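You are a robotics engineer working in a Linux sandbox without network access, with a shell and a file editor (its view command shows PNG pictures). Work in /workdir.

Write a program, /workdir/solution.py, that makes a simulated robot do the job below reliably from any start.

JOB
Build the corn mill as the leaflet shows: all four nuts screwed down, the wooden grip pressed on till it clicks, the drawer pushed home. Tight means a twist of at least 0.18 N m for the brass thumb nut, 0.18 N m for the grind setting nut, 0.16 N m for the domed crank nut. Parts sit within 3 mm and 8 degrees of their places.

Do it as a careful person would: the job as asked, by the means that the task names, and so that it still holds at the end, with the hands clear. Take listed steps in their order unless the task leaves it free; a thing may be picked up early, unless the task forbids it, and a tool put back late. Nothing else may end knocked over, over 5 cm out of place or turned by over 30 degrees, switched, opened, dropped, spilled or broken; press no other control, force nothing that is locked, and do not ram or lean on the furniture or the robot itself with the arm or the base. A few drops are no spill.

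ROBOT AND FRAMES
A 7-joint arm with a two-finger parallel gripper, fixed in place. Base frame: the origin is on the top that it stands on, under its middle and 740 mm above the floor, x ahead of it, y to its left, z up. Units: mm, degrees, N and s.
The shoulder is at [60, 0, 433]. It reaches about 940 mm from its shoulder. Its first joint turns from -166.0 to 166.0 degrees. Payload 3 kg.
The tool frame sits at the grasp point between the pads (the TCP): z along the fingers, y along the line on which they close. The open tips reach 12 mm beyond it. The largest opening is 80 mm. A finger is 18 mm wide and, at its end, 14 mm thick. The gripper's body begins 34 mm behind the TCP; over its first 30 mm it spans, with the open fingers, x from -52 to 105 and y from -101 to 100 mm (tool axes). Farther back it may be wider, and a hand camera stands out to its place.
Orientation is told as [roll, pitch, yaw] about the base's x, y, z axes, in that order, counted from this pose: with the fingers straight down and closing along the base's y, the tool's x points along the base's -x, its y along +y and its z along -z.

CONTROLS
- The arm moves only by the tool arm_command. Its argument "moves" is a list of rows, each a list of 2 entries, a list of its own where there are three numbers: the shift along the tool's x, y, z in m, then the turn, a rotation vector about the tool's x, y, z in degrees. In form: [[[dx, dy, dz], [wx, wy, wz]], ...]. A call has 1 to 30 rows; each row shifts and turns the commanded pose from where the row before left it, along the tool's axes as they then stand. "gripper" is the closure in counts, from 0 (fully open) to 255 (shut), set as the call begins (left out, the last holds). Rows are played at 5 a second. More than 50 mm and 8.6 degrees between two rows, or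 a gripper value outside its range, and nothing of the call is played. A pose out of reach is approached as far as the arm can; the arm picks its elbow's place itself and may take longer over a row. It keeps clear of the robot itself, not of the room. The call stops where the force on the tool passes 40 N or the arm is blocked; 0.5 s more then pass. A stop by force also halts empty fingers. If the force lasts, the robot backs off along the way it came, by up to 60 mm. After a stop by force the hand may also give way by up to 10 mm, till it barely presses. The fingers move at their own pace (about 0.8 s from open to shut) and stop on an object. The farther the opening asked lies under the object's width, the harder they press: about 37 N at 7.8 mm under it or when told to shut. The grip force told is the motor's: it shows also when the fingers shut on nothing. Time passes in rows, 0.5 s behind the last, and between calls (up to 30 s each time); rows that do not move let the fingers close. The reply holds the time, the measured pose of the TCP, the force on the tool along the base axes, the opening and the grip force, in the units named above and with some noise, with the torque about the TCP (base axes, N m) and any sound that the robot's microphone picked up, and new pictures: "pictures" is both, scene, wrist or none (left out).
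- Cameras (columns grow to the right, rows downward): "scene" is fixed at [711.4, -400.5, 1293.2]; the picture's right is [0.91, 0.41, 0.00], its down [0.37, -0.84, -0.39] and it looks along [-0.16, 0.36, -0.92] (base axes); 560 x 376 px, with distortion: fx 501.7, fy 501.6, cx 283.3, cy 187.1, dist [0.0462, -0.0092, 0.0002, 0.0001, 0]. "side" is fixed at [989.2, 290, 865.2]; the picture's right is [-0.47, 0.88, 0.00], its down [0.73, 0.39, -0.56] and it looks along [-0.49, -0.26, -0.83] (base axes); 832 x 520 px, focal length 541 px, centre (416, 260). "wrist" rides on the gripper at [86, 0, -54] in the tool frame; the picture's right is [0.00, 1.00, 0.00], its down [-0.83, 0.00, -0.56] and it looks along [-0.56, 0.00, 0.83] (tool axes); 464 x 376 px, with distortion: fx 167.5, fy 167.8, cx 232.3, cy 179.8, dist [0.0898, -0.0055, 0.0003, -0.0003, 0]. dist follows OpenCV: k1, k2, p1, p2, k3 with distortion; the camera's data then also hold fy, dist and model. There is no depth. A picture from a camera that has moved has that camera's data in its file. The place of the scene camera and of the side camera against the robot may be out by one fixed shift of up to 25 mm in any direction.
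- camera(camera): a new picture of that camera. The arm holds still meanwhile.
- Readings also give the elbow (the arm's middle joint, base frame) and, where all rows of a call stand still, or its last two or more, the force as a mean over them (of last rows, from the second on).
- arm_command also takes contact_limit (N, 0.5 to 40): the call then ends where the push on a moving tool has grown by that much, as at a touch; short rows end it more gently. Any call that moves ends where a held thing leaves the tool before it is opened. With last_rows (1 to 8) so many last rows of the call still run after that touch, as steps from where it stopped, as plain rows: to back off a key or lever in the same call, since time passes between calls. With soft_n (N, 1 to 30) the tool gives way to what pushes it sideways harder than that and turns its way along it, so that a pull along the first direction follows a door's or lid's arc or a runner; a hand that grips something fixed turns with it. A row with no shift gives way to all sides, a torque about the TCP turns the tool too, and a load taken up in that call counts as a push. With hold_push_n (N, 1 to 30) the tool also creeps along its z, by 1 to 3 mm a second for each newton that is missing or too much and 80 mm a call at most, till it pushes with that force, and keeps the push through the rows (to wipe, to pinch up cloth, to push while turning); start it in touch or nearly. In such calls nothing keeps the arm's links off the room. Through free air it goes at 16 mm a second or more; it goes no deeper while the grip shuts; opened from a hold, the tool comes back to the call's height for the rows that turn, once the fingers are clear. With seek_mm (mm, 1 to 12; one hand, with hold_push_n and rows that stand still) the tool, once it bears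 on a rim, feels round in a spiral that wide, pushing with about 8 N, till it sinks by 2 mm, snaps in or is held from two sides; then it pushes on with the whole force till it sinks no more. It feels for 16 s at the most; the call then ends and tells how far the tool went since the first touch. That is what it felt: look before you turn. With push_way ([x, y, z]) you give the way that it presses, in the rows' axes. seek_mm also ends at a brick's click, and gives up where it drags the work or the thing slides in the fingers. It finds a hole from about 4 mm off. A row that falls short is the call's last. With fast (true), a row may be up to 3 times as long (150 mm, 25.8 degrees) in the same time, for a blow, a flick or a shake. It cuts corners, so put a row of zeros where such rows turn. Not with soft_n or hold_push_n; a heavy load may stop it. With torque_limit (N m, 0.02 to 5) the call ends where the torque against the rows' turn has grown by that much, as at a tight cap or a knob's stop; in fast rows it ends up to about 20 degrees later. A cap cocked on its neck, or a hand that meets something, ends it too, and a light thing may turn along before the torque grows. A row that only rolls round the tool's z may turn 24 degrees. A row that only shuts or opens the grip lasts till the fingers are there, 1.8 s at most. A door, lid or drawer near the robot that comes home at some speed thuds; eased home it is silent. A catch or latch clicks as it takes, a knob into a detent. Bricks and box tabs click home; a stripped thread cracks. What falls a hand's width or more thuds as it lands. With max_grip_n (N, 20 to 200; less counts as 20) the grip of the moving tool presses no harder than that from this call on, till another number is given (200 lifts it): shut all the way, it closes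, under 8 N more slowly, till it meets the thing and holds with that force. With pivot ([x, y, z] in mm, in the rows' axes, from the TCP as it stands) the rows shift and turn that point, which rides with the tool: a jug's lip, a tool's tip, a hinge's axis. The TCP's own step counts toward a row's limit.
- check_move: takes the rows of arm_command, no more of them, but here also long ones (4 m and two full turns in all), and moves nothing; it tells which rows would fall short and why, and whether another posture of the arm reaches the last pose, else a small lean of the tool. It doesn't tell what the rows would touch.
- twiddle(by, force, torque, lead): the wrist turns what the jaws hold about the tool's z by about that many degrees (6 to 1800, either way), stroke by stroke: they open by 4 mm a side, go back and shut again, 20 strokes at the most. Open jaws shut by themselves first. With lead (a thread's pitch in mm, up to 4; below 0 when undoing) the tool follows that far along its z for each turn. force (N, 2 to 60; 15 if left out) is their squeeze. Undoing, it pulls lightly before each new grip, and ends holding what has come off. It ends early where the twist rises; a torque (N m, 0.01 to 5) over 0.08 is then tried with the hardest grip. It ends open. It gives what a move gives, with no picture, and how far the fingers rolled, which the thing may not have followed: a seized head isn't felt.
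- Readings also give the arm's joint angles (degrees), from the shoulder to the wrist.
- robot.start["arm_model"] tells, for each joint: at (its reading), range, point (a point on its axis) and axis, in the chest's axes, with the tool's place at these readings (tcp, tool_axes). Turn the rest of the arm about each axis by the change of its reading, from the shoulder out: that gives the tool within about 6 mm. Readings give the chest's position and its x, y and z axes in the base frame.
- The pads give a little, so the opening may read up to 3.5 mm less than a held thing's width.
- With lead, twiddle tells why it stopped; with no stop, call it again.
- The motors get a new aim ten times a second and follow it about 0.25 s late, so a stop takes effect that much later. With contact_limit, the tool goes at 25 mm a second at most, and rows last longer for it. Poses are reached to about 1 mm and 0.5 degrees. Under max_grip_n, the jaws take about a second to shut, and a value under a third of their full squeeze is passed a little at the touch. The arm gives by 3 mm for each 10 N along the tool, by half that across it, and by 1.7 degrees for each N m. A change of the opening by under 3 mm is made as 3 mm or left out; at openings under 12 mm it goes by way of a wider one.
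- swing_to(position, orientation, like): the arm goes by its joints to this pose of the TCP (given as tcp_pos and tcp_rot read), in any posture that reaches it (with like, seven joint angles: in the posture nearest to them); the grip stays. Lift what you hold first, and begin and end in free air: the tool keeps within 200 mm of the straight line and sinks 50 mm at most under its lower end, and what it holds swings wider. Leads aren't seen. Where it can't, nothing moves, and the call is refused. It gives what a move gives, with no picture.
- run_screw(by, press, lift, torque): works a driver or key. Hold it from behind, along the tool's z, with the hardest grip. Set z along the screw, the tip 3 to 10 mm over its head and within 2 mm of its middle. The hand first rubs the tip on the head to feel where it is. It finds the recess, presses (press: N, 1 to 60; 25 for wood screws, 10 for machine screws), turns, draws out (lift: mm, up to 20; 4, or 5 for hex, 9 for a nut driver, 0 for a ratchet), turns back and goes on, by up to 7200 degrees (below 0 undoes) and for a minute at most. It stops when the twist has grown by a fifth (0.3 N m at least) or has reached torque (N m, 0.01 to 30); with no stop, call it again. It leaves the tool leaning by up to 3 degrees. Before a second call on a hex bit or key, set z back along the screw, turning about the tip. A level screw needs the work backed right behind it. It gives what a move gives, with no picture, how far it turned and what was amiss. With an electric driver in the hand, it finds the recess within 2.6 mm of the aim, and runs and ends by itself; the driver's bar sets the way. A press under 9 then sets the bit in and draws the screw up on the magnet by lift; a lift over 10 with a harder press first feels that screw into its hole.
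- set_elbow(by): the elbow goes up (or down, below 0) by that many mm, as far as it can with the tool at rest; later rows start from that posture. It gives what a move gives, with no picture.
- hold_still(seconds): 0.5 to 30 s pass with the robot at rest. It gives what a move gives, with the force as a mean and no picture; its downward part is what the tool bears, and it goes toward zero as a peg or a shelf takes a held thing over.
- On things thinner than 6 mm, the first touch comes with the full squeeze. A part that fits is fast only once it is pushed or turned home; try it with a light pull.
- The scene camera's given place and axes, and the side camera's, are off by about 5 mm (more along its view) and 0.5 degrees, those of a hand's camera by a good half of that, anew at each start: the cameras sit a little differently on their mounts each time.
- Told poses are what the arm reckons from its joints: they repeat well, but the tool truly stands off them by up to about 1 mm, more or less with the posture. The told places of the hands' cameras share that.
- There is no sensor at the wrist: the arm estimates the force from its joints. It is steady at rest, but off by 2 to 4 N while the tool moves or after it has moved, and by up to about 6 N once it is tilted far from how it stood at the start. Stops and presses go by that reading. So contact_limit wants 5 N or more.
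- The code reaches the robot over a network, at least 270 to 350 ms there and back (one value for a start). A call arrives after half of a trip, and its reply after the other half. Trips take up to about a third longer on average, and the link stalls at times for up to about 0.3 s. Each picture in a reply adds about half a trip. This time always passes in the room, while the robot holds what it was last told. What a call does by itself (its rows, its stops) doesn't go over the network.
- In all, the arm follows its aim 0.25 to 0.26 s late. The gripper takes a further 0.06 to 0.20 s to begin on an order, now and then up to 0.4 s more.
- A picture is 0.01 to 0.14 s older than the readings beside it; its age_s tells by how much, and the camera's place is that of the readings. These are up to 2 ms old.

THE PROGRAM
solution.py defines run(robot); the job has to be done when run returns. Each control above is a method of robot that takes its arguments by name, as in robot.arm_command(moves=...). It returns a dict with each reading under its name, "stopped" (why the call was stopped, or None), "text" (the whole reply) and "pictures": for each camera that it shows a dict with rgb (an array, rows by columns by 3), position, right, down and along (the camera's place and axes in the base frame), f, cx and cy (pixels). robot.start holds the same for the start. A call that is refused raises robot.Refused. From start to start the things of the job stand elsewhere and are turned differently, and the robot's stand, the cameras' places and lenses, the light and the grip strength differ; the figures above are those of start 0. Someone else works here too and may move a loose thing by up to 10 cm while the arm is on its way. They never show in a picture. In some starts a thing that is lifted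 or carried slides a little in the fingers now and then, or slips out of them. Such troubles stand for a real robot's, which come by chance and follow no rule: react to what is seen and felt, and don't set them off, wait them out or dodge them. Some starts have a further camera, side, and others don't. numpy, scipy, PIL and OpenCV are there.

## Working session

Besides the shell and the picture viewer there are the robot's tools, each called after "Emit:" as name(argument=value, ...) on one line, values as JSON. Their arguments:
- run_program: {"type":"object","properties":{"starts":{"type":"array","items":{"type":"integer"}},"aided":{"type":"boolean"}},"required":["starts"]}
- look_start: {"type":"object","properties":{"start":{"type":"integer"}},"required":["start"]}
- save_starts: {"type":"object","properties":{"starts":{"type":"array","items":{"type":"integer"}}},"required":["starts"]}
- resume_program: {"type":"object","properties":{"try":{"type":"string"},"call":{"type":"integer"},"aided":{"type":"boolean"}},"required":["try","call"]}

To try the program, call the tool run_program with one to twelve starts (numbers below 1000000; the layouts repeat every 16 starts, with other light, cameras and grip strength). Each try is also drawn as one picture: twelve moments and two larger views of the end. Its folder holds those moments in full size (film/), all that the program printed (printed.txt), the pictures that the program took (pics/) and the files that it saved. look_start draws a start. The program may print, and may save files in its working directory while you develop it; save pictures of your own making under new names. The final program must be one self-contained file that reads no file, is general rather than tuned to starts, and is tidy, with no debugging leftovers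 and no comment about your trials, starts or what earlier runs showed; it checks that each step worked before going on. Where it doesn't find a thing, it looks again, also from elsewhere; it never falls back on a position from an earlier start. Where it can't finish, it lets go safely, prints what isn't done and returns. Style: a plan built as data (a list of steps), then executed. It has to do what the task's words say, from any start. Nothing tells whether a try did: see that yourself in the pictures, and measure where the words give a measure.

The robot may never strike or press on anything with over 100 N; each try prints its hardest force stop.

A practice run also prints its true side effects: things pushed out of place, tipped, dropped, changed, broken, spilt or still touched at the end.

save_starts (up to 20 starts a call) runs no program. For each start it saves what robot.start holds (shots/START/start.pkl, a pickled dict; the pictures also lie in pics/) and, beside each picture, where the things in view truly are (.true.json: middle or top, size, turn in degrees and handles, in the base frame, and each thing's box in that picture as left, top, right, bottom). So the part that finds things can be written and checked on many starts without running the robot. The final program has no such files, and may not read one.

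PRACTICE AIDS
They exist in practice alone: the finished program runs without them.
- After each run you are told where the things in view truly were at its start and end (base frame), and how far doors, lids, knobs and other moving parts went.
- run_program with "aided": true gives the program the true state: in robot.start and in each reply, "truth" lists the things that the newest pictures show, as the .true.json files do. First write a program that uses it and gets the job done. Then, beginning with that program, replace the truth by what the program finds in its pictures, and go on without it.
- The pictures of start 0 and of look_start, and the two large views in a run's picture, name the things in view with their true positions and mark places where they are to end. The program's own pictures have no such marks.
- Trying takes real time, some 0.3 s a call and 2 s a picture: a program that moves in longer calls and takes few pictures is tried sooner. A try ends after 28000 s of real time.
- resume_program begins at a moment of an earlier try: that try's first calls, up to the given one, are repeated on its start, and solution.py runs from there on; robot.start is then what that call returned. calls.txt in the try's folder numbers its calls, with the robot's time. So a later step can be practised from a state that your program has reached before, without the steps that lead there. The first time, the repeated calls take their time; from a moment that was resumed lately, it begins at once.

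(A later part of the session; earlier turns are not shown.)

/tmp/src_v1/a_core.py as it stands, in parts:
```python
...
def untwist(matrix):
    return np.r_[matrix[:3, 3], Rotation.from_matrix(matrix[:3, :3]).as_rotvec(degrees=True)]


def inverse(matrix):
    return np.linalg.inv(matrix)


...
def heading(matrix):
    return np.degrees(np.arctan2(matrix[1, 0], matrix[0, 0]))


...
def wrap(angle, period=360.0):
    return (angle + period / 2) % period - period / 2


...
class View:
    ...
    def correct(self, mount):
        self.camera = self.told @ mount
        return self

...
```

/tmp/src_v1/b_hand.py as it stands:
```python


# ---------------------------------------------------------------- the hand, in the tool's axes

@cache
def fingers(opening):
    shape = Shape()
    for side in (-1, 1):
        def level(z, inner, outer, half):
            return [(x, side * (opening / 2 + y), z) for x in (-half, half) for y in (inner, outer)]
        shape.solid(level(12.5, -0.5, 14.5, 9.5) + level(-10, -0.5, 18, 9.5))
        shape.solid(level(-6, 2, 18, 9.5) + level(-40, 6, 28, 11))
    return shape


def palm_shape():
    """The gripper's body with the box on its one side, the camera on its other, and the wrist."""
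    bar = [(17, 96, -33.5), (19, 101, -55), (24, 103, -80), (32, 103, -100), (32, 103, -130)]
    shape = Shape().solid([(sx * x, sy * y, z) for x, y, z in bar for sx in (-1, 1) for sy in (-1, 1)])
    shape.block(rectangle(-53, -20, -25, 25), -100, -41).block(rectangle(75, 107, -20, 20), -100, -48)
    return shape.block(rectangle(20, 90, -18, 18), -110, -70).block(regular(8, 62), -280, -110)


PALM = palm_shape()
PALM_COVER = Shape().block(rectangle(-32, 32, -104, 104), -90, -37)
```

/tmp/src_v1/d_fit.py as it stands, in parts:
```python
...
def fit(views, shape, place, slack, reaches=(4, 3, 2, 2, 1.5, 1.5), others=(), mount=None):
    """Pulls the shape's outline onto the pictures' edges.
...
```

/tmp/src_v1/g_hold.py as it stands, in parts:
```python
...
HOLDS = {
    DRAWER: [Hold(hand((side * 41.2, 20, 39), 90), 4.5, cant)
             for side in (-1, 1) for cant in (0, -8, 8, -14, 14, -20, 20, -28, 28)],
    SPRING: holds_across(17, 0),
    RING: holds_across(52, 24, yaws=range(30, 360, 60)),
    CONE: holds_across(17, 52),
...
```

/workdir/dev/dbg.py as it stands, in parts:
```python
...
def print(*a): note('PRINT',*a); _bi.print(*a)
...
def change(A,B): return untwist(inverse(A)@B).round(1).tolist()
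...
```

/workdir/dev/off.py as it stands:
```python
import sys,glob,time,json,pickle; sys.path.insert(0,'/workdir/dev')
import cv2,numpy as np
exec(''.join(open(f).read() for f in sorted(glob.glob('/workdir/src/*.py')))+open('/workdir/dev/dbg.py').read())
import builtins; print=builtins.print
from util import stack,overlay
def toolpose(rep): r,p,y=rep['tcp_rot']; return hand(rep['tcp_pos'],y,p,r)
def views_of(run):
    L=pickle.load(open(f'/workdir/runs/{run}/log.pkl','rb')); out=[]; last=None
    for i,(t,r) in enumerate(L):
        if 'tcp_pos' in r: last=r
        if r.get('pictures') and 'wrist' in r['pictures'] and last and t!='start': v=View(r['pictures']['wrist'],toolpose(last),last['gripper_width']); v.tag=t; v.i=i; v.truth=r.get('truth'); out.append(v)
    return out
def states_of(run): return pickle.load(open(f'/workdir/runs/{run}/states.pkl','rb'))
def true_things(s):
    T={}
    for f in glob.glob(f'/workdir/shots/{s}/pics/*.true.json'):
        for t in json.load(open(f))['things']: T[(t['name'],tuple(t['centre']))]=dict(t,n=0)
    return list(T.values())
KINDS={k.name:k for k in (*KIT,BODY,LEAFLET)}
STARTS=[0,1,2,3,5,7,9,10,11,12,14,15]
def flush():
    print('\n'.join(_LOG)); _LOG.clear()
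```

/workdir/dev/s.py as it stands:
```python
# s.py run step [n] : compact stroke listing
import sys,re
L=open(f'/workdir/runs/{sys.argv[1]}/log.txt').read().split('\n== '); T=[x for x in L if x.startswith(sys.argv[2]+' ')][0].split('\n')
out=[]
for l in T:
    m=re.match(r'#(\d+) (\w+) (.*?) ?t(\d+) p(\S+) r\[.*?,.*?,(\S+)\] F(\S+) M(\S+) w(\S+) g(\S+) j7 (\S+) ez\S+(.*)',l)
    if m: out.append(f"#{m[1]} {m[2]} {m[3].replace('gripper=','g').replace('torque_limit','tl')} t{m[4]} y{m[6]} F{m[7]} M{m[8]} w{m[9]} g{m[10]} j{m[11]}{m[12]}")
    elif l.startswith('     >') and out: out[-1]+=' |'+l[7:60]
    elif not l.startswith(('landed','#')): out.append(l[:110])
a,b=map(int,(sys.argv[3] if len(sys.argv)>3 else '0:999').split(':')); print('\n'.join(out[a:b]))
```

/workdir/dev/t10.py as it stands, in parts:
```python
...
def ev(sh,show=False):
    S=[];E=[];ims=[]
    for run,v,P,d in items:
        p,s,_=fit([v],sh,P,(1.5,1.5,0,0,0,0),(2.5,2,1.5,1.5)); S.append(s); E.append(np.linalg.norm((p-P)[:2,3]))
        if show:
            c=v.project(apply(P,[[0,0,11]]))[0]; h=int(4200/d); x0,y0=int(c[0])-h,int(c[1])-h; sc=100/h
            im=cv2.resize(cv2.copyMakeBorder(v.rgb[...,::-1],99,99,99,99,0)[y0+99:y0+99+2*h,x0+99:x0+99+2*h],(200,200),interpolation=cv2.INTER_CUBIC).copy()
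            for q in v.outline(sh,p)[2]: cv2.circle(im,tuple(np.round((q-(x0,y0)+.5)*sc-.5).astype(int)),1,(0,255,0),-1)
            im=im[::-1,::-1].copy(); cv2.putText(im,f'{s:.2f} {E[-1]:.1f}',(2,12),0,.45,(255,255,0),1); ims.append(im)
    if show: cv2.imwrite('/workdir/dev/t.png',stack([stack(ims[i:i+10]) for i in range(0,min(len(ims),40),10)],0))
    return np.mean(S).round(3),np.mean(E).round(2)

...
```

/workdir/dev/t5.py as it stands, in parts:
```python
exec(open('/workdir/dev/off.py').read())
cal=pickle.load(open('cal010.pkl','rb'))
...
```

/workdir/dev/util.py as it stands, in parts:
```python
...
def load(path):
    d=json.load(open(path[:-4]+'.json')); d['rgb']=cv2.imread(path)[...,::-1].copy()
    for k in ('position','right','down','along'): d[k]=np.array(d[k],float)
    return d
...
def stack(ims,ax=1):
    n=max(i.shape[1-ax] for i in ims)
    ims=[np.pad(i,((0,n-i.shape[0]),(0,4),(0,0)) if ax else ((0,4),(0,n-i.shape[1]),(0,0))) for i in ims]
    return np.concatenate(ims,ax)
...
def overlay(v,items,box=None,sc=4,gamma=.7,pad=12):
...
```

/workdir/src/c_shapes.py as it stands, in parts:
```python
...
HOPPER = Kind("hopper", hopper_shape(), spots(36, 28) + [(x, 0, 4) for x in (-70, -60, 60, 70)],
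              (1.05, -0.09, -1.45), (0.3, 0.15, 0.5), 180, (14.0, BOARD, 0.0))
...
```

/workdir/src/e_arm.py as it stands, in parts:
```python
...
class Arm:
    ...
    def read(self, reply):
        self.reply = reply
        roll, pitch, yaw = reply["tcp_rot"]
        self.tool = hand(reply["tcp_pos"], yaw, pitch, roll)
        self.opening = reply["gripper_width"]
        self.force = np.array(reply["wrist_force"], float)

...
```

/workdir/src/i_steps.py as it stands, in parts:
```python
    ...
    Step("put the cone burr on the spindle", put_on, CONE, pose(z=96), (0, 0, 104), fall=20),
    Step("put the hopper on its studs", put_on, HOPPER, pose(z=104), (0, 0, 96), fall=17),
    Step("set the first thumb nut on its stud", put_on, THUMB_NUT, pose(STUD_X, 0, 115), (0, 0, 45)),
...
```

```bash
cd /workdir && sed -n 70,90p dev/util.py; cat > dev/t11.py <<'E'
exec(open('/workdir/dev/off.py').read())
ims=[]
for s in (1,23,4,2):
    run=f'017_start{s}'; st=states_of(run); m=st[6][1]['mount']; mill=st[7][1]['parts'][0][1]
    v=[v for v in views_of(run) if v.tag.startswith('put the hopper')][3].correct(m)
    best=None
    for h in HOLDS[HOPPER]:
        P=v.tool@inverse(h.tool)
        if abs(wrap(heading(P)-heading(mill),180))<8 and np.linalg.norm((P-mill)[:2,3])<8: best=P
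    p,sup,_=fit([v],HOPPER.shape,best,(2,2,2,3,3,2))
    print(s,round(sup,2),change(best,p),untwist(m).round(2))
    ims.append(overlay(v,[(HOPPER.shape,p)],box=(0,150,380,320),sc=2.5)[::-1,::-1])
cv2.imwrite('/workdir/dev/t.png',stack([stack(ims[:2]),stack(ims[2:])],0))
E
python3 dev/t11.py
```

```text
        J,r,W=np.vstack(J),np.hstack(r),np.hstack(W); d=np.zeros(J.shape[1])
        for it in range(5):
            w=W/(1+((r-J@d)/(0.25*reach))**2)**2
            H=J.T@(J*w[:,None])+np.eye(len(d))*0.3; d=np.linalg.solve(H,J.T@(w*r))
        for k,x in zip(free,d): params[k]+=x
        a=np.zeros(6); a[fitT]=d[len(free):len(free)+len(fitT)]; T=T@twist(a)
        a=np.zeros(6); a[fitM]=d[len(free)+len(fitT):]; mount=mount@twist(a)
    sd=np.sqrt(np.diag(np.linalg.inv(H)))*0.4
    if verbose:
        print('n',len(r),'rms',np.sqrt((w*r*r).sum()/w.sum()).round(3),'inl',((abs(r)<.7)*W).mean().round(2),'T',T[:3,3].round(2),round(heading(T),2),'lean',lean(T).round(2),'mount',untwist(mount).round(2))
        print(' '.join(f'{k}={params[k]:.2f}({s:.2f})' for k,s in zip(free,sd)))
    for v in views: v.correct(mount)
    return params,T,mount
1 0.71 [-1.0, -0.4, -0.3, 0.5, 0.5, -1.6] [-0.26 -2.9   2.17 -0.49  0.02 -0.05]
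23 0.84 [-0.9, -0.7, -0.2, 0.5, 0.5, -1.6] [-3.   -0.84  1.91 -0.34 -0.04  0.17]
4 0.69 [1.2, 0.2, -0.2, -0.3, -0.3, -1.1] [-2.66 -2.17 -1.33 -0.25  0.1   0.23]
2 0.6 [0.2, -0.9, -0.6, 0.1, -0.0, 0.2] [ 0.22  0.83 -4.32 -0.54  0.1   0.04]
```

View /workdir/dev/t.png

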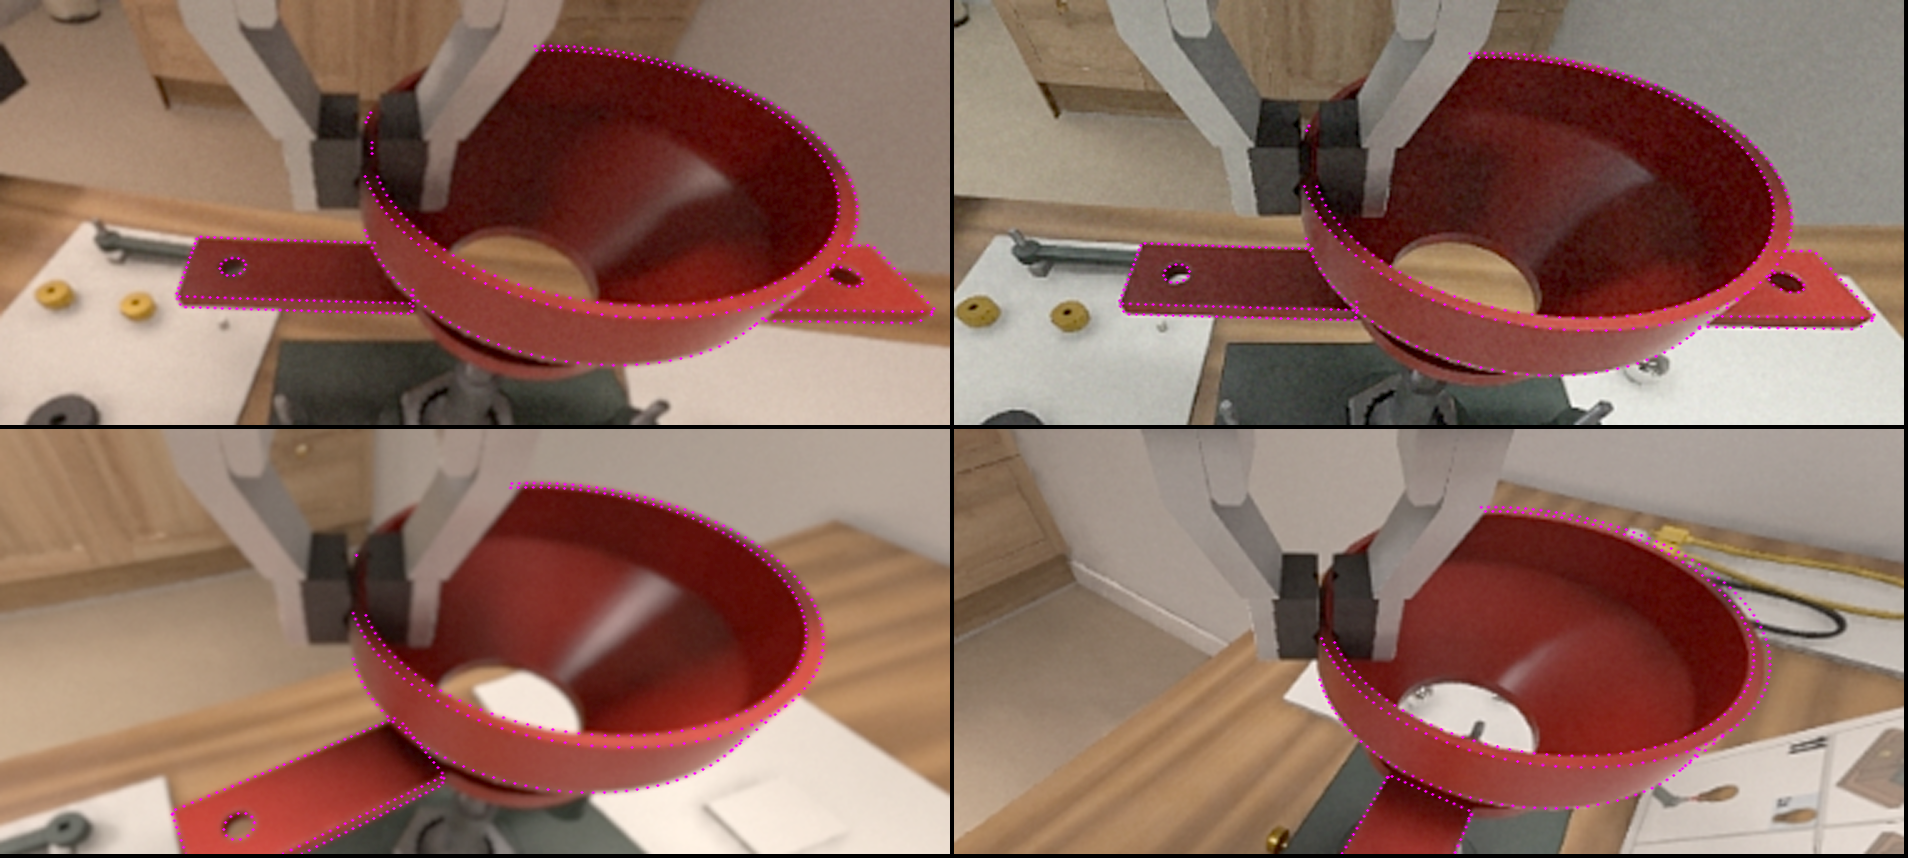

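```bash
cd /workdir && for s in 2 4 12 21 22 23 24; do grep -m1 LADDER runs/017_start$s/log.txt | sed "s/^/$s /"; done; python3 dev/s.py 017_start12 8 | tail -28 | cut -c1-175; grep -A3 "twi" runs/017_start12/log.txt | grep "   >" | sort | uniq -c | cut -c1-220
```

```text
2 LADDER 2
4 LADDER 1
12 LADDER 0
21 LADDER 1
22 LADDER 2
23 LADDER 1
24 LADDER 1
#178 arm6 g255 tl=0.25 t390 y-85.2 F[1.3,-0.5,-1.3] M-0.13 w25.4 g30.0 j-10 N z110 y35
#179 arm6 g148 t393 y20.5 F[-0.5,-0.8,-0.1] M-0.11 w33.3 g0.1 j-95 N z110 y35
#180 arm6 g255 tl=0.25 t395 y-84.9 F[0.7,-0.8,-0.7] M-0.07 w24.8 g29.9 j-10 N z110 y-70
#181 arm6 g148 t397 y20.3 F[0.6,0.4,0.5] M-0.06 w33.7 g0.0 j-94 N z110 y-70
#182 arm6 g255 tl=0.25 t400 y-85.0 F[1.2,2.0,-0.1] M-0.07 w25.4 g29.7 j-10 N z109 y-175
#183 arm6 g148 t402 y20.8 F[0.0,0.4,-0.4] M-0.12 w33.3 g0.0 j-94 N z109 y-175
#184 arm6 g255 tl=0.25 t404 y-52.8 F[0.5,0.4,0.1] M0.12 w24.8 g30.2 j-36 N z109 y112 |stopped in row 6: the torque grew by the amount asked
#185 arm1 g148 t406 y-52.8 F[0.4,0.4,0.2] M-0.05 w33.7 g0.0 j-36 N z109 y112
#186 arm12  t409 y20.0 F[0.6,0.9,-1.2] M0.03 w33.7 g0.0 j-94 N z109 y112
tight after 5.833333333333333
LADDER 0
#187 arm4  t411 y5.1 F[0.4,0.9,0.6] M-0.12 w33.7 g0.1 j-82 N z109 y112
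#188 twi0 by=20 torque=0.24 t417 y-14.6 F[-0.3,0.8,0.1] M-0.12 w39.3 g0.1 j-67 N z109 y112 |fingers rolled: 20.0 |strokes: 1
#189 arm4  t419 y5.0 F[1.1,-0.3,0.1] M-0.12 w39.3 g0.2 j-82 N z109 y112
#190 twi0 by=20 torque=0.3 t424 y-14.9 F[0.9,0.5,-0.3] M-0.11 w39.3 g0.1 j-66 N z109 y112 |fingers rolled: 20.0 |strokes: 1
#191 arm4  t426 y5.1 F[1.1,0.0,0.0] M-0.03 w39.3 g0.0 j-82 N z109 y112
#192 twi0 by=20 torque=0.4 t432 y-15.0 F[0.1,-0.3,0.4] M-0.15 w39.3 g0.1 j-66 N z109 y112 |fingers rolled: 20.0 |strokes: 1
#193 arm4  t434 y5.3 F[1.0,0.0,0.1] M-0.08 w39.3 g0.1 j-82 N z109 y112
#194 twi0 by=20 torque=0.5 t440 y-14.9 F[-0.1,0.6,-0.3] M-0.08 w39.3 g0.0 j-66 N z109 y112 |fingers rolled: 20.0 |strokes: 1
#195 arm4  t442 y5.5 F[-0.9,0.2,-1.0] M-0.02 w39.3 g0.0 j-82 N z109 y112
#196 twi0 by=20 torque=0.7 t448 y-14.7 F[1.1,-0.1,-0.8] M0.06 w39.3 g0.1 j-66 N z109 y112 |fingers rolled: 20.0 |strokes: 1
#197 arm4  t449 y5.2 F[1.7,0.8,-0.1] M-0.03 w39.3 g0.0 j-82 N z109 y112
#198 twi0 by=20 torque=1.0 t456 y-14.7 F[1.1,1.1,-0.2] M-0.15 w39.3 g0.1 j-66 N z109 y112 |fingers rolled: 20.0 |strokes: 1
#199 arm4  t457 y5.0 F[1.1,0.6,0.0] M-0.12 w39.3 g0.1 j-82 N z109 y112
#200 arm3  t459 y4.9 F[-0.2,-0.2,-0.1] M-0.1 w39.3 g0.1 j-81 N z109 y112
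#201 arm7 g0 t461 y5.1 F[0.7,-0.3,0.5] M-0.07 w79.5 g0.1 j-90 N z109 y112
sight mill 0.66 [-1.2,-1.0,0.0,0.0,0.0,0.5] TRUE[-0.7,1.5,0.0] y1
seat thumb nut -1.1 [0.71,0.47,0.37,0.3] [0.2,-0.2,-1.1,0.2,0.3,-0.0] TRUE[-0.7,0.7,0.0]
      6      > fingers rolled: 20.0
      6      > strokes: 1
```

```bash
cd /workdir && python3 dev/s.py 017_start23 15 | tail -27 | cut -c1-150; python3 dev/s.py 017_start23 16 | cut -c1-130; python3 dev/s.py 017_start4 15 | tail -34 | cut -c1-130;
```

```text
LADDER 1
#465 arm4  t1030 y169.4 F[0.2,-0.5,-0.7] M0.13 w31.6 g0.0 j-162 N z178 y108 C y-89 t0
#466 arm4 g255 t1032 y169.4 F[-0.3,-0.8,-0.4] M0.17 w23.2 g44.3 j-162 N z178 y108 C y-89 t0
#467 arm4  t1033 y165.7 F[0.4,-0.5,-0.1] M0.25 w23.2 g43.9 j-159 N z178 y108 C y-89 t0
#468 arm4  t1035 y161.7 F[-0.2,-0.8,-0.8] M0.22 w23.0 g43.6 j-155 N z178 y108 C y-89 t0
#469 arm4  t1036 y157.2 F[-0.7,-0.8,-0.7] M0.34 w22.7 g43.8 j-151 N z178 y108 C y-89 t0
#470 arm4 g153 t1038 y157.2 F[-0.5,-0.7,-0.8] M0.3 w31.9 g0.1 j-151 N z178 y108 C y-89 t0
TWIST 0.17 [0.25,0.22,0.34] 0.3
#471 arm3  t1040 y169.2 F[-1.3,1.0,-0.6] M0.18 w31.9 g0.1 j-162 N z178 y108 C y-89 t0
#472 arm4 g255 t1041 y169.1 F[-1.3,-1.9,-0.6] M0.26 w23.0 g44.1 j-162 N z178 y108 C y-89 t0
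#473 arm4  t1043 y165.7 F[-3.2,-2.4,0.9] M0.27 w23.0 g44.0 j-159 N z178 y108 C y-89 t0
#474 arm4  t1045 y161.4 F[0.1,-2.1,1.5] M0.17 w23.0 g43.9 j-155 N z178 y108 C y-89 t0
#475 arm4  t1046 y157.4 F[-0.6,-2.7,1.2] M0.14 w22.7 g43.7 j-152 N z178 y108 C y-89 t0
#476 arm4 g153 t1048 y157.3 F[-1.8,0.2,-1.1] M0.16 w31.6 g0.1 j-151 N z178 y108 C y-89 t0
TWIST 0.26 [0.27,0.17,0.14] 0.16
#477 arm3  t1049 y169.1 F[0.0,0.3,-1.4] M0.17 w31.6 g0.1 j-162 N z178 y108 C y-89 t0
#478 arm4 g255 t1051 y169.0 F[0.4,1.3,-1.1] M0.2 w23.2 g43.8 j-162 N z178 y108 C y-89 t0
#479 arm4  t1053 y165.7 F[-0.3,0.3,-0.7] M0.27 w23.2 g44.4 j-159 N z178 y107 C y-89 t0
#480 arm4  t1055 y161.4 F[0.0,0.6,-1.9] M0.18 w23.0 g43.5 j-155 N z178 y107 C y-89 t0
#481 arm4  t1056 y157.2 F[1.0,-0.4,-0.7] M0.19 w22.7 g44.2 j-151 N z178 y107 C y-89 t0
#482 arm4 g153 t1058 y157.2 F[0.8,-0.2,-0.8] M0.16 w31.9 g0.1 j-151 N z178 y107 C y-89 t0
TWIST 0.2 [0.27,0.18,0.19] 0.16
#483 arm3  t1060 y169.5 F[0.2,-0.4,-0.4] M0.12 w31.9 g0.1 j-163 N z178 y107 C y-89 t0
#484 arm3  t1061 y169.5 F[0.2,-0.5,0.0] M0.1 w31.9 g0.0 j-167 N z178 y107 C y-89 t0
#485 arm5 g0 t1063 y169.4 F[0.4,-0.2,0.5] M0.23 w79.8 g0.1 j-165 N z178 y107 C y-89 t0
sight mill 0.64 [0.3,-0.8,0.0,0.0,0.0,1.1] TRUE[0.7,-1.8,0.0] y1
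seat domed nut 0.8 [0.76,0.49,0.44,0.4] [0.0,-0.0,0.8,0.0,0.0,-0.0] TRUE[0.4,-1.8,0.0]
16 straighten the crank cpu50
#487 arm15 g96 t1067 y92.3 F[0.8,-0.2,-0.7] M0.12 w49.8 g0.1 j-105 N z178 y107 C y-89 t0
sight mill 0.62 [-1.0,-0.2,0.0,0.0,0.0,-0.1] TRUE[-0.3,-2.0,0.0] y1
#489 arm12 contact_limit=8 t1071 y92.3 F[-0.9,-0.4,0.2] M0.21 w49.8 g0.1 j-102 N z178 y107 C y-89 t0
#490 arm4 g255 t1073 y92.5 F[-1.7,-2.6,-0.1] M0.24 w20.7 g43.6 j-103 N z178 y108 C y-88 t0
#491 arm1 g96 t1074 y92.5 F[0.0,-0.8,-0.5] M0.18 w49.8 g0.0 j-103 N z178 y108 C y-88 t0
#492 arm3  t1076 y92.5 F[-0.4,-1.2,-1.0] M0.19 w49.8 g0.1 j-105 N z178 y108 C y-88 t0
#493 arm5 g0 t1078 y92.6 F[-0.5,0.2,-1.2] M0.17 w79.8 g0.1 j-103 N z178 y108 C y-88 t0
sight mill 0.54 [0.4,0.4,0.0,0.0,0.0,-0.0] TRUE[0.1,-1.6,0.0] y1
seat crank -0.8 [0.6,0.58,0.43,0.4] [0.1,0.2,-0.8,0.0,0.1,-0.3] TRUE[0.0,-1.3,0.0] y-0
#445 arm13 g153 t994 y-173.6 F[0.2,-1.3,-0.8] M0.0 w32.0 g0.0 j-183 N z179 y-39 C y-85 t3
#446 arm13 g255 tl=0.25 t997 y-84.0 F[-1.6,2.6,1.3] M0.01 w22.8 g31.5 j61 N z178 y50 C y-85 t0
#447 arm13 g153 t1001 y-173.5 F[-1.2,-1.2,1.2] M-0.15 w32.0 g0.1 j-183 N z178 y50 C y-85 t0
#448 arm13 g255 tl=0.25 t1003 y159.5 F[0.9,-0.9,0.4] M-0.14 w22.8 g30.7 j-159 N z178 y24 C y-85 t0 |stopped in row 4: the torque g
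#449 arm1 g153 t1004 y159.9 F[-0.1,-0.9,0.5] M-0.11 w31.6 g0.0 j-159 N z178 y24 C y-85 t0
#450 arm5  t1006 y-173.4 F[-1.3,-0.7,0.0] M-0.04 w31.6 g0.2 j-183 N z178 y24 C y-85 t0
tight after 6.0
LADDER 1
#451 arm4  t1007 y171.6 F[-0.1,1.2,1.0] M-0.08 w31.6 g0.0 j-170 N z178 y24 C y-85 t0
#452 arm4 g255 t1009 y171.7 F[0.8,3.3,1.0] M-0.01 w23.5 g30.7 j-170 N z178 y24 C y-85 t0
#453 arm4  t1011 y167.9 F[-0.1,2.5,1.4] M0.09 w23.5 g31.1 j-166 N z178 y24 C y-85 t0
#454 arm4  t1013 y163.6 F[0.0,3.4,1.5] M0.02 w23.1 g31.4 j-162 N z178 y24 C y-85 t0
#455 arm4  t1014 y159.7 F[-0.3,2.8,1.3] M-0.01 w22.8 g31.1 j-159 N z178 y23 C y-85 t0
#456 arm4 g153 t1016 y159.4 F[-0.5,0.6,1.2] M-0.08 w32.0 g0.1 j-159 N z178 y23 C y-85 t0
TWIST -0.01 [0.09,0.02,-0.01] -0.08
#457 arm3  t1017 y171.4 F[-1.7,0.9,2.6] M-0.08 w32.0 g0.0 j-169 N z178 y23 C y-85 t0
#458 arm4 g255 t1019 y171.5 F[-1.2,4.5,1.3] M-0.14 w23.5 g31.2 j-169 N z178 y23 C y-85 t0
#459 arm4  t1021 y167.6 F[-4.0,4.5,2.0] M-0.05 w23.5 g31.3 j-166 N z178 y23 C y-85 t0
#460 arm4  t1023 y163.7 F[-2.6,3.1,2.3] M-0.04 w23.1 g31.3 j-162 N z178 y23 C y-85 t0
#461 arm4  t1024 y159.5 F[-2.4,3.6,2.0] M-0.01 w22.8 g31.1 j-159 N z178 y23 C y-85 t0
#462 arm4 g153 t1026 y159.5 F[-2.4,-0.6,1.1] M-0.11 w32.0 g0.1 j-159 N z178 y23 C y-85 t0
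TWIST -0.14 [-0.05,-0.04,-0.01] -0.11
#463 arm3  t1028 y171.2 F[-0.2,0.5,0.8] M-0.07 w32.0 g0.1 j-169 N z178 y23 C y-85 t0
#464 arm4 g255 t1030 y171.2 F[0.6,3.1,1.3] M-0.03 w23.5 g30.9 j-169 N z178 y23 C y-85 t0
#465 arm4  t1032 y167.5 F[-0.7,1.9,2.3] M0.18 w23.5 g30.6 j-166 N z178 y23 C y-85 t0
#466 arm4  t1033 y163.3 F[-0.6,2.5,1.6] M-0.05 w23.1 g30.9 j-162 N z178 y23 C y-85 t0
#467 arm4  t1035 y159.5 F[0.2,2.7,1.4] M0.12 w22.8 g30.8 j-159 N z178 y23 C y-85 t0
#468 arm4 g153 t1037 y159.0 F[0.6,0.0,0.9] M0.02 w32.0 g0.0 j-158 N z178 y23 C y-85 t0
TWIST -0.03 [0.18,-0.05,0.12] 0.02
#469 arm3  t1038 y171.5 F[-0.4,0.2,0.1] M-0.15 w32.0 g0.0 j-169 N z178 y23 C y-85 t0
#470 arm3  t1040 y171.4 F[-0.8,-0.7,0.6] M-0.1 w32.0 g0.1 j-174 N z178 y23 C y-85 t0
#471 arm5 g0 t1042 y171.0 F[-0.3,-1.8,0.8] M0.06 w79.9 g0.0 j-171 N z178 y23 C y-85 t0
sight mill 0.43 [-0.1,0.1,0.0,0.0,0.0,-0.0] TRUE[0.5,0.9,0.0] y0
seat domed nut -1.0 [0.48,0.4,0.27,0.17] [-0.1,-0.4,-1.0,0.3,-0.1,0.0] TRUE[-0.0,0.9,0.0]
```

```bash
cd /workdir && for s in 4 21 23 24; do echo "== $s"; for k in 8 10 12; do python3 dev/s.py 017_start$s $k 2>/dev/null| awk '/LADDER/{p=1} p' | grep -E "^TWIST|arm4 g255|arm4 g1" | sed -E 's/#[0-9]+ arm4 g[0-9]+ t[0-9]+ y[-0-9.]+ F[^ ]+ M[-0-9.]+ //; s/j-?[0-9]+ N z[0-9]+//' | paste - - - | cut -c1-120; echo; done; done; grep -h -B1 -A3 "rose to" runs/01[1-6]*/log.txt | grep -E "twi|rose|rolled" | cut -c1-190 | head -30
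```

```text
== 4
w24.8 g31.0  y-179	w33.7 g0.1  y169	TWIST -0.09 [0.0,0.23,0.23] -0.08
w25.2 g31.1  y169	w33.7 g0.0  y168	TWIST -0.14 [-0.12,0.05,0.23] -0.13
w25.2 g30.8  y168	w33.7 g0.3  y167	TWIST -0.08 [0.03,-0.14,0.23] 0.0

w25.2 g30.9  y-136	w34.0 g0.1  y-149	TWIST -0.06 [0.05,-0.07,-0.05] -0.06
w25.2 g31.2  y-148	w34.0 g0.0  y-160	TWIST -0.02 [-0.03,-0.07,-0.07] -0.1
w25.2 g31.0  y-160	w33.3 g0.0  y-172	TWIST -0.07 [-0.08,-0.06,-0.01] -0.04

w41.1 g31.1  y164	TWIST -0.1 [0.37,0.36,0.11] 0.0	w40.5 g30.4  y162
TWIST -0.18 [0.52,0.49,0.33] -0.04	w40.1 g30.9  y158	TWIST 0.29 [0.78,0.47,0.53] -0.13

== 21
w25.1 g41.8  y158	w33.9 g0.1  y158	TWIST 0.01 [0.38,0.04,-0.06] -0.14
w25.1 g42.0  y158	w33.9 g0.1  y157	TWIST 0.22 [0.2,0.08,0.1] -0.02
w25.0 g42.1  y157	w33.9 g0.0  y157	TWIST 0.25 [0.07,0.34,0.07] 0.06

w25.1 g42.2  y179	w33.8 g0.0  y176	TWIST 0.1 [-0.07,0.07,0.06] -0.04
w25.3 g41.6  y175	w33.8 g0.1  y175	TWIST 0.06 [0.16,0.16,0.17] -0.01
w25.3 g42.3  y175	w33.8 g0.2  y174	TWIST 0.17 [0.32,0.11,0.17] 0.03

w40.6 g41.6  y157	TWIST 0.08 [-0.03,0.12,-0.41] -0.01	w41.0 g41.4  y157
TWIST -0.34 [0.18,-0.13,0.09] 0.1	w40.6 g41.8  y157	TWIST 0.24 [-0.43,-0.34,-0.43] -0.03
w40.3 g41.3  y169	TWIST 0.03 [-0.03,-0.12,0.03] 0.0	w39.8 g41.9  y169
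TWIST -0.07 [0.35,0.16,0.04] -0.15	w40.0 g41.4  y167	TWIST 0.11 [-0.11,-0.39,-0.23] -0.09
w39.8 g42.2  y165	TWIST 0.23 [0.03,-0.23,-0.07] 0.01	w40.2 g41.3  y165
TWIST -0.28 [0.57,-0.23,0.39] 0.02	w39.8 g41.6  y164	TWIST 0.33 [-0.3,-0.02,-0.14] 0.01
w40.0 g42.3  y166	TWIST 0.37 [-0.27,-0.23,0.11] 0.06	w40.0 g41.7  y167
TWIST -0.28 [0.01,-0.21,0.16] -0.01	w39.8 g41.6  y165	TWIST -0.16 [0.3,-0.02,-0.25] -0.01

== 23
w24.6 g44.3  y169	w33.6 g0.0  y162	TWIST 0.12 [0.35,0.37,0.44] 0.17
w24.9 g44.3  y162	w33.6 g0.0  y161	TWIST 0.11 [0.19,0.22,0.56] 0.19
w25.2 g44.0  y161	w33.6 g0.0  y161	TWIST 0.12 [0.18,0.1,0.28] 0.11

w24.9 g44.0  y164	w33.3 g0.1  y163	TWIST 0.38 [0.5,0.38,0.38] 0.11
w24.9 g44.4  y162	w33.3 g0.1  y161	TWIST 0.35 [0.57,0.29,0.23] 0.14
w24.9 g43.9  y161	w33.0 g0.0  y160	TWIST 0.42 [0.65,0.65,0.42] 0.18

w40.9 g44.3  y174	TWIST 0.22 [0.07,0.44,0.44] 0.24	w40.9 g43.7  y166
TWIST 0.41 [0.56,0.58,0.57] 0.06	w40.0 g44.0  y158	TWIST 0.23 [0.97,0.71,1.09] 0.1

== 24
w24.6 g44.2  y174	w33.7 g0.1  y166	TWIST -0.16 [0.18,0.27,0.35] -0.02
w24.6 g43.8  y166	w33.6 g0.1  y165	TWIST -0.15 [-0.04,0.14,0.2] -0.16
w24.9 g44.0  y165	w33.7 g0.0  y164	TWIST -0.13 [-0.05,0.13,0.36] -0.04



     > stopped: the twist at the wrist rose to the torque asked for
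     > stopped: the twist at the wrist rose to the torque asked for
     > stopped: the twist at the wrist rose to the torque asked for
     > stopped: the twist at the wrist rose to the torque asked for
     > stopped: the twist at the wrist rose to the torque asked for
```

```bash
cd /workdir && for r in runs/01[1-7]*; do [ -f $r/log.txt ] && echo -n "$(basename $r):$(grep -oE ' g[0-9]+\.[0-9] ' $r/log.txt | tr -d ' g' | sort -n | tail -1) "; done; echo; grep -l "rose to" runs/*/log.txt; grep -h -B4 "rose to" runs/01[1-6]*/log.txt | grep -E "twi|rolled" | cut -c1-150 | head -20; python3 - <<'E'
import pickle
L=pickle.load(open('/workdir/runs/017_start12/log.pkl','rb'))
print(L[188][1]['text']); print(L[184][1]['text']); print([k for k in L[188][1]])
E
```

```text
011_start15:22.7 011_start4:0.2 011_start8:0.2 012_start0:37.0 012_start1:31.6 012_start12:30.3 012_start15:42.4 012_start2:36.5 012_start5:23.4 013_start0:37.2 013_start1:31.3 013_start15:42.6 013_start2:36.3 014_start5:23.4 014_start7:26.5 015_start15:0.2 016_start15:42.3 016_start4:31.4 016_start5:23.8 016_start7:26.3 016_start9:26.3 017_start0:37.7 017_start1:31.4 017_start10:28.9 017_start12:30.9 017_start2:36.7 017_start21:42.7 017_start22:36.8 017_start23:44.7 017_start24:44.8 017_start27:28.6 017_start3:27.2 017_start4:31.9 
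runs/016_start4/log.txt
runs/016_start5/log.txt
runs/016_start7/log.txt
runs/016_start9/log.txt
runs/017_start2/log.txt
#104 twi0 by=180 lead=1.0 torque=0.24 t431 p[576.3,-127.8,164.5] r[-0.1,0.2,125.2] F[0.0,-0.7,1.1] M-0.15 w62.6 g0.1 j7 -143 ez685
     > fingers rolled: 1.0
     > stopped: the twist at the wrist rose to the torque asked for
#123 twi0 by=180 lead=1.0 torque=0.24 t497 p[573.8,-129.0,164.7] r[0.2,0.2,113.8] F[-1.3,-0.4,-1.3] M0.27 w60.9 g0.0 j7 -132 ez686
     > fingers rolled: 42.0
     > stopped: the twist at the wrist rose to the torque asked for
#89 twi0 by=180 lead=1.0 torque=0.22 t428 p[589.4,-151.1,192.3] r[0.0,0.3,-23.8] F[-0.8,-0.2,-0.8] M-0.04 w35.9 g0.0 j7 -34 ez571
     > fingers rolled: 22.0
     > stopped: the twist at the wrist rose to the torque asked for
#105 twi0 by=105 lead=1.0 torque=0.24 t399 p[495.7,-135.1,122.8] r[0.6,-1.1,-61.6] F[-11.5,-5.6,2.6] M-0.18 w36.9 g0.0 j7 30 ez685
     > fingers rolled: 97.0
     > stopped: the twist at the wrist rose to the torque asked for
#199 twi0 by=70 lead=1.0 torque=0.24 t833 p[664.4,-108.5,123.9] r[0.0,0.3,-175.4] F[2.3,-0.8,-0.5] M0.01 w39.9 g0.1 j7 -170 ez602
     > fingers rolled: 11.0
     > stopped: the twist at the wrist rose to the torque asked for
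time_s: 417.1
tcp_pos: [189.2, -478.0, 124.8]
tcp_rot: [0.0, -0.2, -14.6]
wrist_force: [-0.3, 0.8, 0.1]
mean force: [-0.41, 0.64, 0.13]
moment: [0.1, -0.18, -0.12]
gripper_width: 39.3
grasp_force: 0.1
joint angles: [-68.2, 27.4, -5.3, 136.0, 9.1, 16.8, -67.0]
elbow: [134.0, -206.0, 675.9]
chest position: [-0.0, 0.0, 433.1]
chest axes: [[1.0, 0.0, 0.0], [0.0, 1.0, 0.0], [0.0, 0.0, 1.0]]
fingers rolled: 20.0
strokes: 1
time_s: 404.3
tcp_pos: [189.9, -478.5, 124.7]
tcp_rot: [0.0, 0.0, -52.8]
wrist_force: [0.5, 0.4, 0.1]
moment: [-0.01, 0.08, 0.12]
gripper_width: 24.8
grasp_force: 30.2
joint angles: [-59.2, 28.3, -12.6, 135.3, 19.7, 17.9, -36.3]
elbow: [157.9, -199.0, 673.1]
joints allow a turn about the tool's z of: [180.0, -230.0]
chest position: [0.1, 0.0, 433.1]
chest axes: [[1.0, 0.0001, 0.0], [-0.0001, 1.0, 0.0], [0.0, 0.0, 1.0]]
stopped in row 6: the torque grew by the amount asked; the commanded pose is now the measured one
['stopped', 'text', 'time_s', 'tcp_pos', 'tcp_rot', 'wrist_force', 'mean force', 'moment', 'gripper_width', 'grasp_force', 'joint angles', 'elbow', 'chest position', 'chest axes', 'fingers rolled', 'strokes', 'truth', 'pictures']
```

```bash
cd /workdir
python3 - <<'E'
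import pickle
s=pickle.load(open('/workdir/shots/0/start.pkl','rb'))
print([(j['at'],j['range']) for j in s['arm_model']['joints']] if 'joints' in s['arm_model'] else s['arm_model'])
E
grep -h "joints allow" runs/017*/log.txt | wc -l; python3 - <<'E'
import pickle
L=pickle.load(open('/workdir/runs/017_start22/log.pkl','rb'))
for i,(t,r) in enumerate(L):
    if 'out of reach' in r.get('text','') and 'tcp_pos' in r: print(i,t,r['joint angles'],r['tcp_pos'],r['tcp_rot'],r['text'].split('\n')[-2:]); 
E
```

```text
{'at': [24.28, 3.93, 0.76, 135.41, -0.09, 40.68, 25.11], 'range': [[-164.0, 164.0], [-99.0, 99.0], [-164.0, 164.0], [6.0, 174.0], [-164.0, 164.0], [-33.0, 179.0], [-209.0, 119.0]], 'point': [[60.0, 0.0, 0.0], [60.0, 0.0, 0.0], [79.8, 8.9, 315.3], [154.3, 43.7, 309.6], [437.7, 176.3, 72.1], [437.7, 176.3, 72.1], [517.3, 213.6, -34.9]], 'axis': [[0.0, 0.0, 1.0], [-0.4111, 0.9116, 0.0], [0.0625, 0.0282, 0.9976], [-0.4231, 0.9061, 0.0009], [0.5901, 0.2763, -0.7586], [-0.4243, 0.9055, -0.0002], [-0.0002, -0.0002, -1.0]], 'slides': [False, False, False, False, False, False, False], 'tcp': [517.3, 213.6, -134.9], 'tool_axes': [[-1.0, 0.0001, 0.0002], [0.0001, 1.0, -0.0002], [-0.0002, -0.0002, -1.0]]}
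0
219 screw the second thumb nut down [-163.8, -29.3, 152.8, 112.3, 18.4, 42.6, -209.1] [666.6, -105.5, 237.0] [0.5, -0.1, -172.7] ['chest position: [0.1, 0.0, 432.9]', 'chest axes: [[1.0, 0.0, 0.0], [0.0, 1.0, 0.0], [0.0, 0.0, 1.0]]']
222 screw the second thumb nut down [-162.4, -29.7, 151.6, 112.2, 18.3, 42.7, -209.5] [667.1, -103.6, 236.5] [1.2, -0.5, -171.7] ['chest position: [0.1, 0.0, 432.9]', 'chest axes: [[1.0, 0.0, 0.0], [0.0, 1.0, 0.0], [0.0, 0.0, 1.0]]']
225 screw the second thumb nut down [-163.6, -29.2, 152.9, 112.4, 17.2, 42.5, -208.8] [666.9, -102.9, 237.7] [1.2, -0.4, -171.7] ['chest position: [0.1, 0.0, 432.9]', 'chest axes: [[1.0, 0.0, 0.0], [0.0, 1.0, 0.0], [0.0, 0.0, 1.0]]']
228 screw the second thumb nut down [-162.8, -27.0, 151.6, 111.7, 16.3, 45.6, -209.3] [667.5, -104.6, 261.2] [0.8, -0.6, -170.8] ['chest position: [0.1, 0.0, 432.9]', 'chest axes: [[1.0, 0.0001, 0.0], [-0.0001, 1.0, 0.0], [0.0, 0.0, 1.0]]']
```

```bash
cd /workdir && python3 - <<'E'
import pickle,numpy as np
for s in (0,1,2,4,12,21,22,23,24):
    L=pickle.load(open(f'/workdir/runs/017_start{s}/log.pkl','rb')); d={}
    for t,r in L:
        if 'joint angles' in r: d.setdefault(t,[]).append(r['joint angles'])
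    print(s,' '.join(f"{np.array(v)[:,2].min():.0f}/{np.array(v)[:,2].max():.0f}" for t,v in d.items()))
L=pickle.load(open(f'/workdir/runs/017_start22/log.pkl','rb'))
for i,(t,r) in enumerate(L[:219]):
    if 'joint angles' in r and 110<i<135 or (i>195 and 'joint angles' in r): print(i,t[:14],np.round(r['joint angles']).astype(int).tolist(),np.round(r['tcp_pos']).astype(int).tolist(),round(r['tcp_rot'][2]))
E
```

```text
0 1/1 -17/33 -1/8 -28/-9 -74/-3 -73/-41 -82/-41 -162/-34
1 -1/-1 10/118 119/127 101/124 116/145 115/132 110/137 102/131 93/132 87/120
2 -1/-1 4/49 1/13 -14/2 -40/15 -68/-39 -52/5 -46/-23 -98/-38 -81/-37 -50/22 -13/20 -6/25 -100/35
4 -41/-41 -42/4 -22/-7 -31/-17 -54/26 -62/-34 -46/4 -39/-22 -92/-14 -91/-37 -111/-36 -13/22 -9/24 -19/37 -3/31 18/29 -17/35 15/18 112/140 116/123
12 -0/-0 6/62 1/6 -8/5 -11/2 -21/-0 -9/1 -1/2 -4/0 -19/2 71/136
21 3/3 -18/27 -8/-1 -20/-13 -38/9 -62/-34 -50/2 -44/-24 -69/6 -96/-33 -58/-32 -7/24 -10/27 -99/39
22 -1/-1 7/117 118/126 99/122 110/141 111/142 106/136 106/132 92/136 93/131 110/141 145/153
23 4/4 -20/28 -11/-3 -14/-12 -24/6 -44/-20 -30/4 -19/-6 -32/12 -37/-15 -58/-36 -10/21 -7/19 -20/36 0/39 22/29 -7/48 24/29 116/149 116/123
24 0/0 8/116 117/124 99/122 105/140 112/129 103/139 104/133 44/145 88/135 112/143 146/154
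112 put the hopper [-115, -37, 106, 135, 52, 47, -113] [544, -97, 242] 66
114 put the hopper [-116, -37, 106, 134, 52, 48, -112] [545, -98, 242] 65
115 put the hopper [-124, -42, 117, 133, 60, 43, -117] [546, -98, 184] 65
116 put the hopper [-127, -44, 121, 132, 63, 42, -119] [546, -98, 160] 65
117 put the hopper [-127, -44, 121, 132, 63, 42, -119] [546, -98, 160] 65
118 put the hopper [-121, -39, 112, 134, 56, 45, -114] [545, -98, 209] 65
119 put the hopper [-130, -39, 109, 128, 51, 50, -119] [556, -179, 245] 65
122 set the first  [-96, -48, 124, 162, 107, 40, -102] [326, -17, 94] 30
124 set the first  [-100, -55, 132, 158, 115, 43, -105] [326, -16, 56] 30
126 set the first  [-103, -60, 136, 154, 120, 44, -107] [326, -17, 24] 30
127 set the first  [-103, -60, 136, 154, 120, 44, -107] [326, -17, 24] 30
129 set the first  [-96, -47, 124, 162, 107, 39, -102] [326, -17, 94] 30
131 set the first  [-124, -39, 116, 140, 63, 39, -94] [501, -123, 177] 36
133 set the first  [-125, -39, 117, 139, 63, 40, -94] [504, -124, 176] 36
134 set the first  [-130, -43, 123, 137, 68, 38, -98] [503, -125, 142] 36
196 screw the firs [-128, -50, 122, 136, 77, 42, -110] [502, -125, 124] 44
197 screw the firs [-121, -45, 113, 139, 69, 45, -106] [502, -125, 174] 44
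198 screw the firs [-112, -38, 93, 147, 57, 47, -108] [451, -173, 245] 44
201 set the second [-83, -49, 127, 172, 120, 44, -104] [254, -18, 94] 30
203 set the second [-89, -57, 135, 167, 127, 48, -106] [256, -17, 56] 30
205 set the second [-92, -62, 141, 163, 132, 50, -108] [256, -17, 24] 30
206 set the second [-92, -62, 141, 163, 132, 50, -108] [256, -17, 24] 30
208 set the second [-83, -49, 126, 172, 119, 44, -104] [255, -17, 94] 30
210 set the second [-136, -58, 120, 107, 62, 56, -81] [668, -110, 177] 35
212 set the second [-136, -58, 120, 107, 62, 56, -82] [668, -107, 176] 36
213 set the second [-138, -61, 123, 106, 65, 54, -83] [668, -107, 144] 36
214 set the second [-139, -62, 124, 106, 66, 54, -84] [666, -109, 133] 36
215 set the second [-139, -62, 124, 106, 66, 54, -84] [666, -109, 133] 36
216 set the second [-136, -57, 119, 108, 62, 57, -82] [666, -109, 183] 36
217 set the second [-130, -49, 110, 119, 57, 57, -87] [611, -150, 245] 36
```

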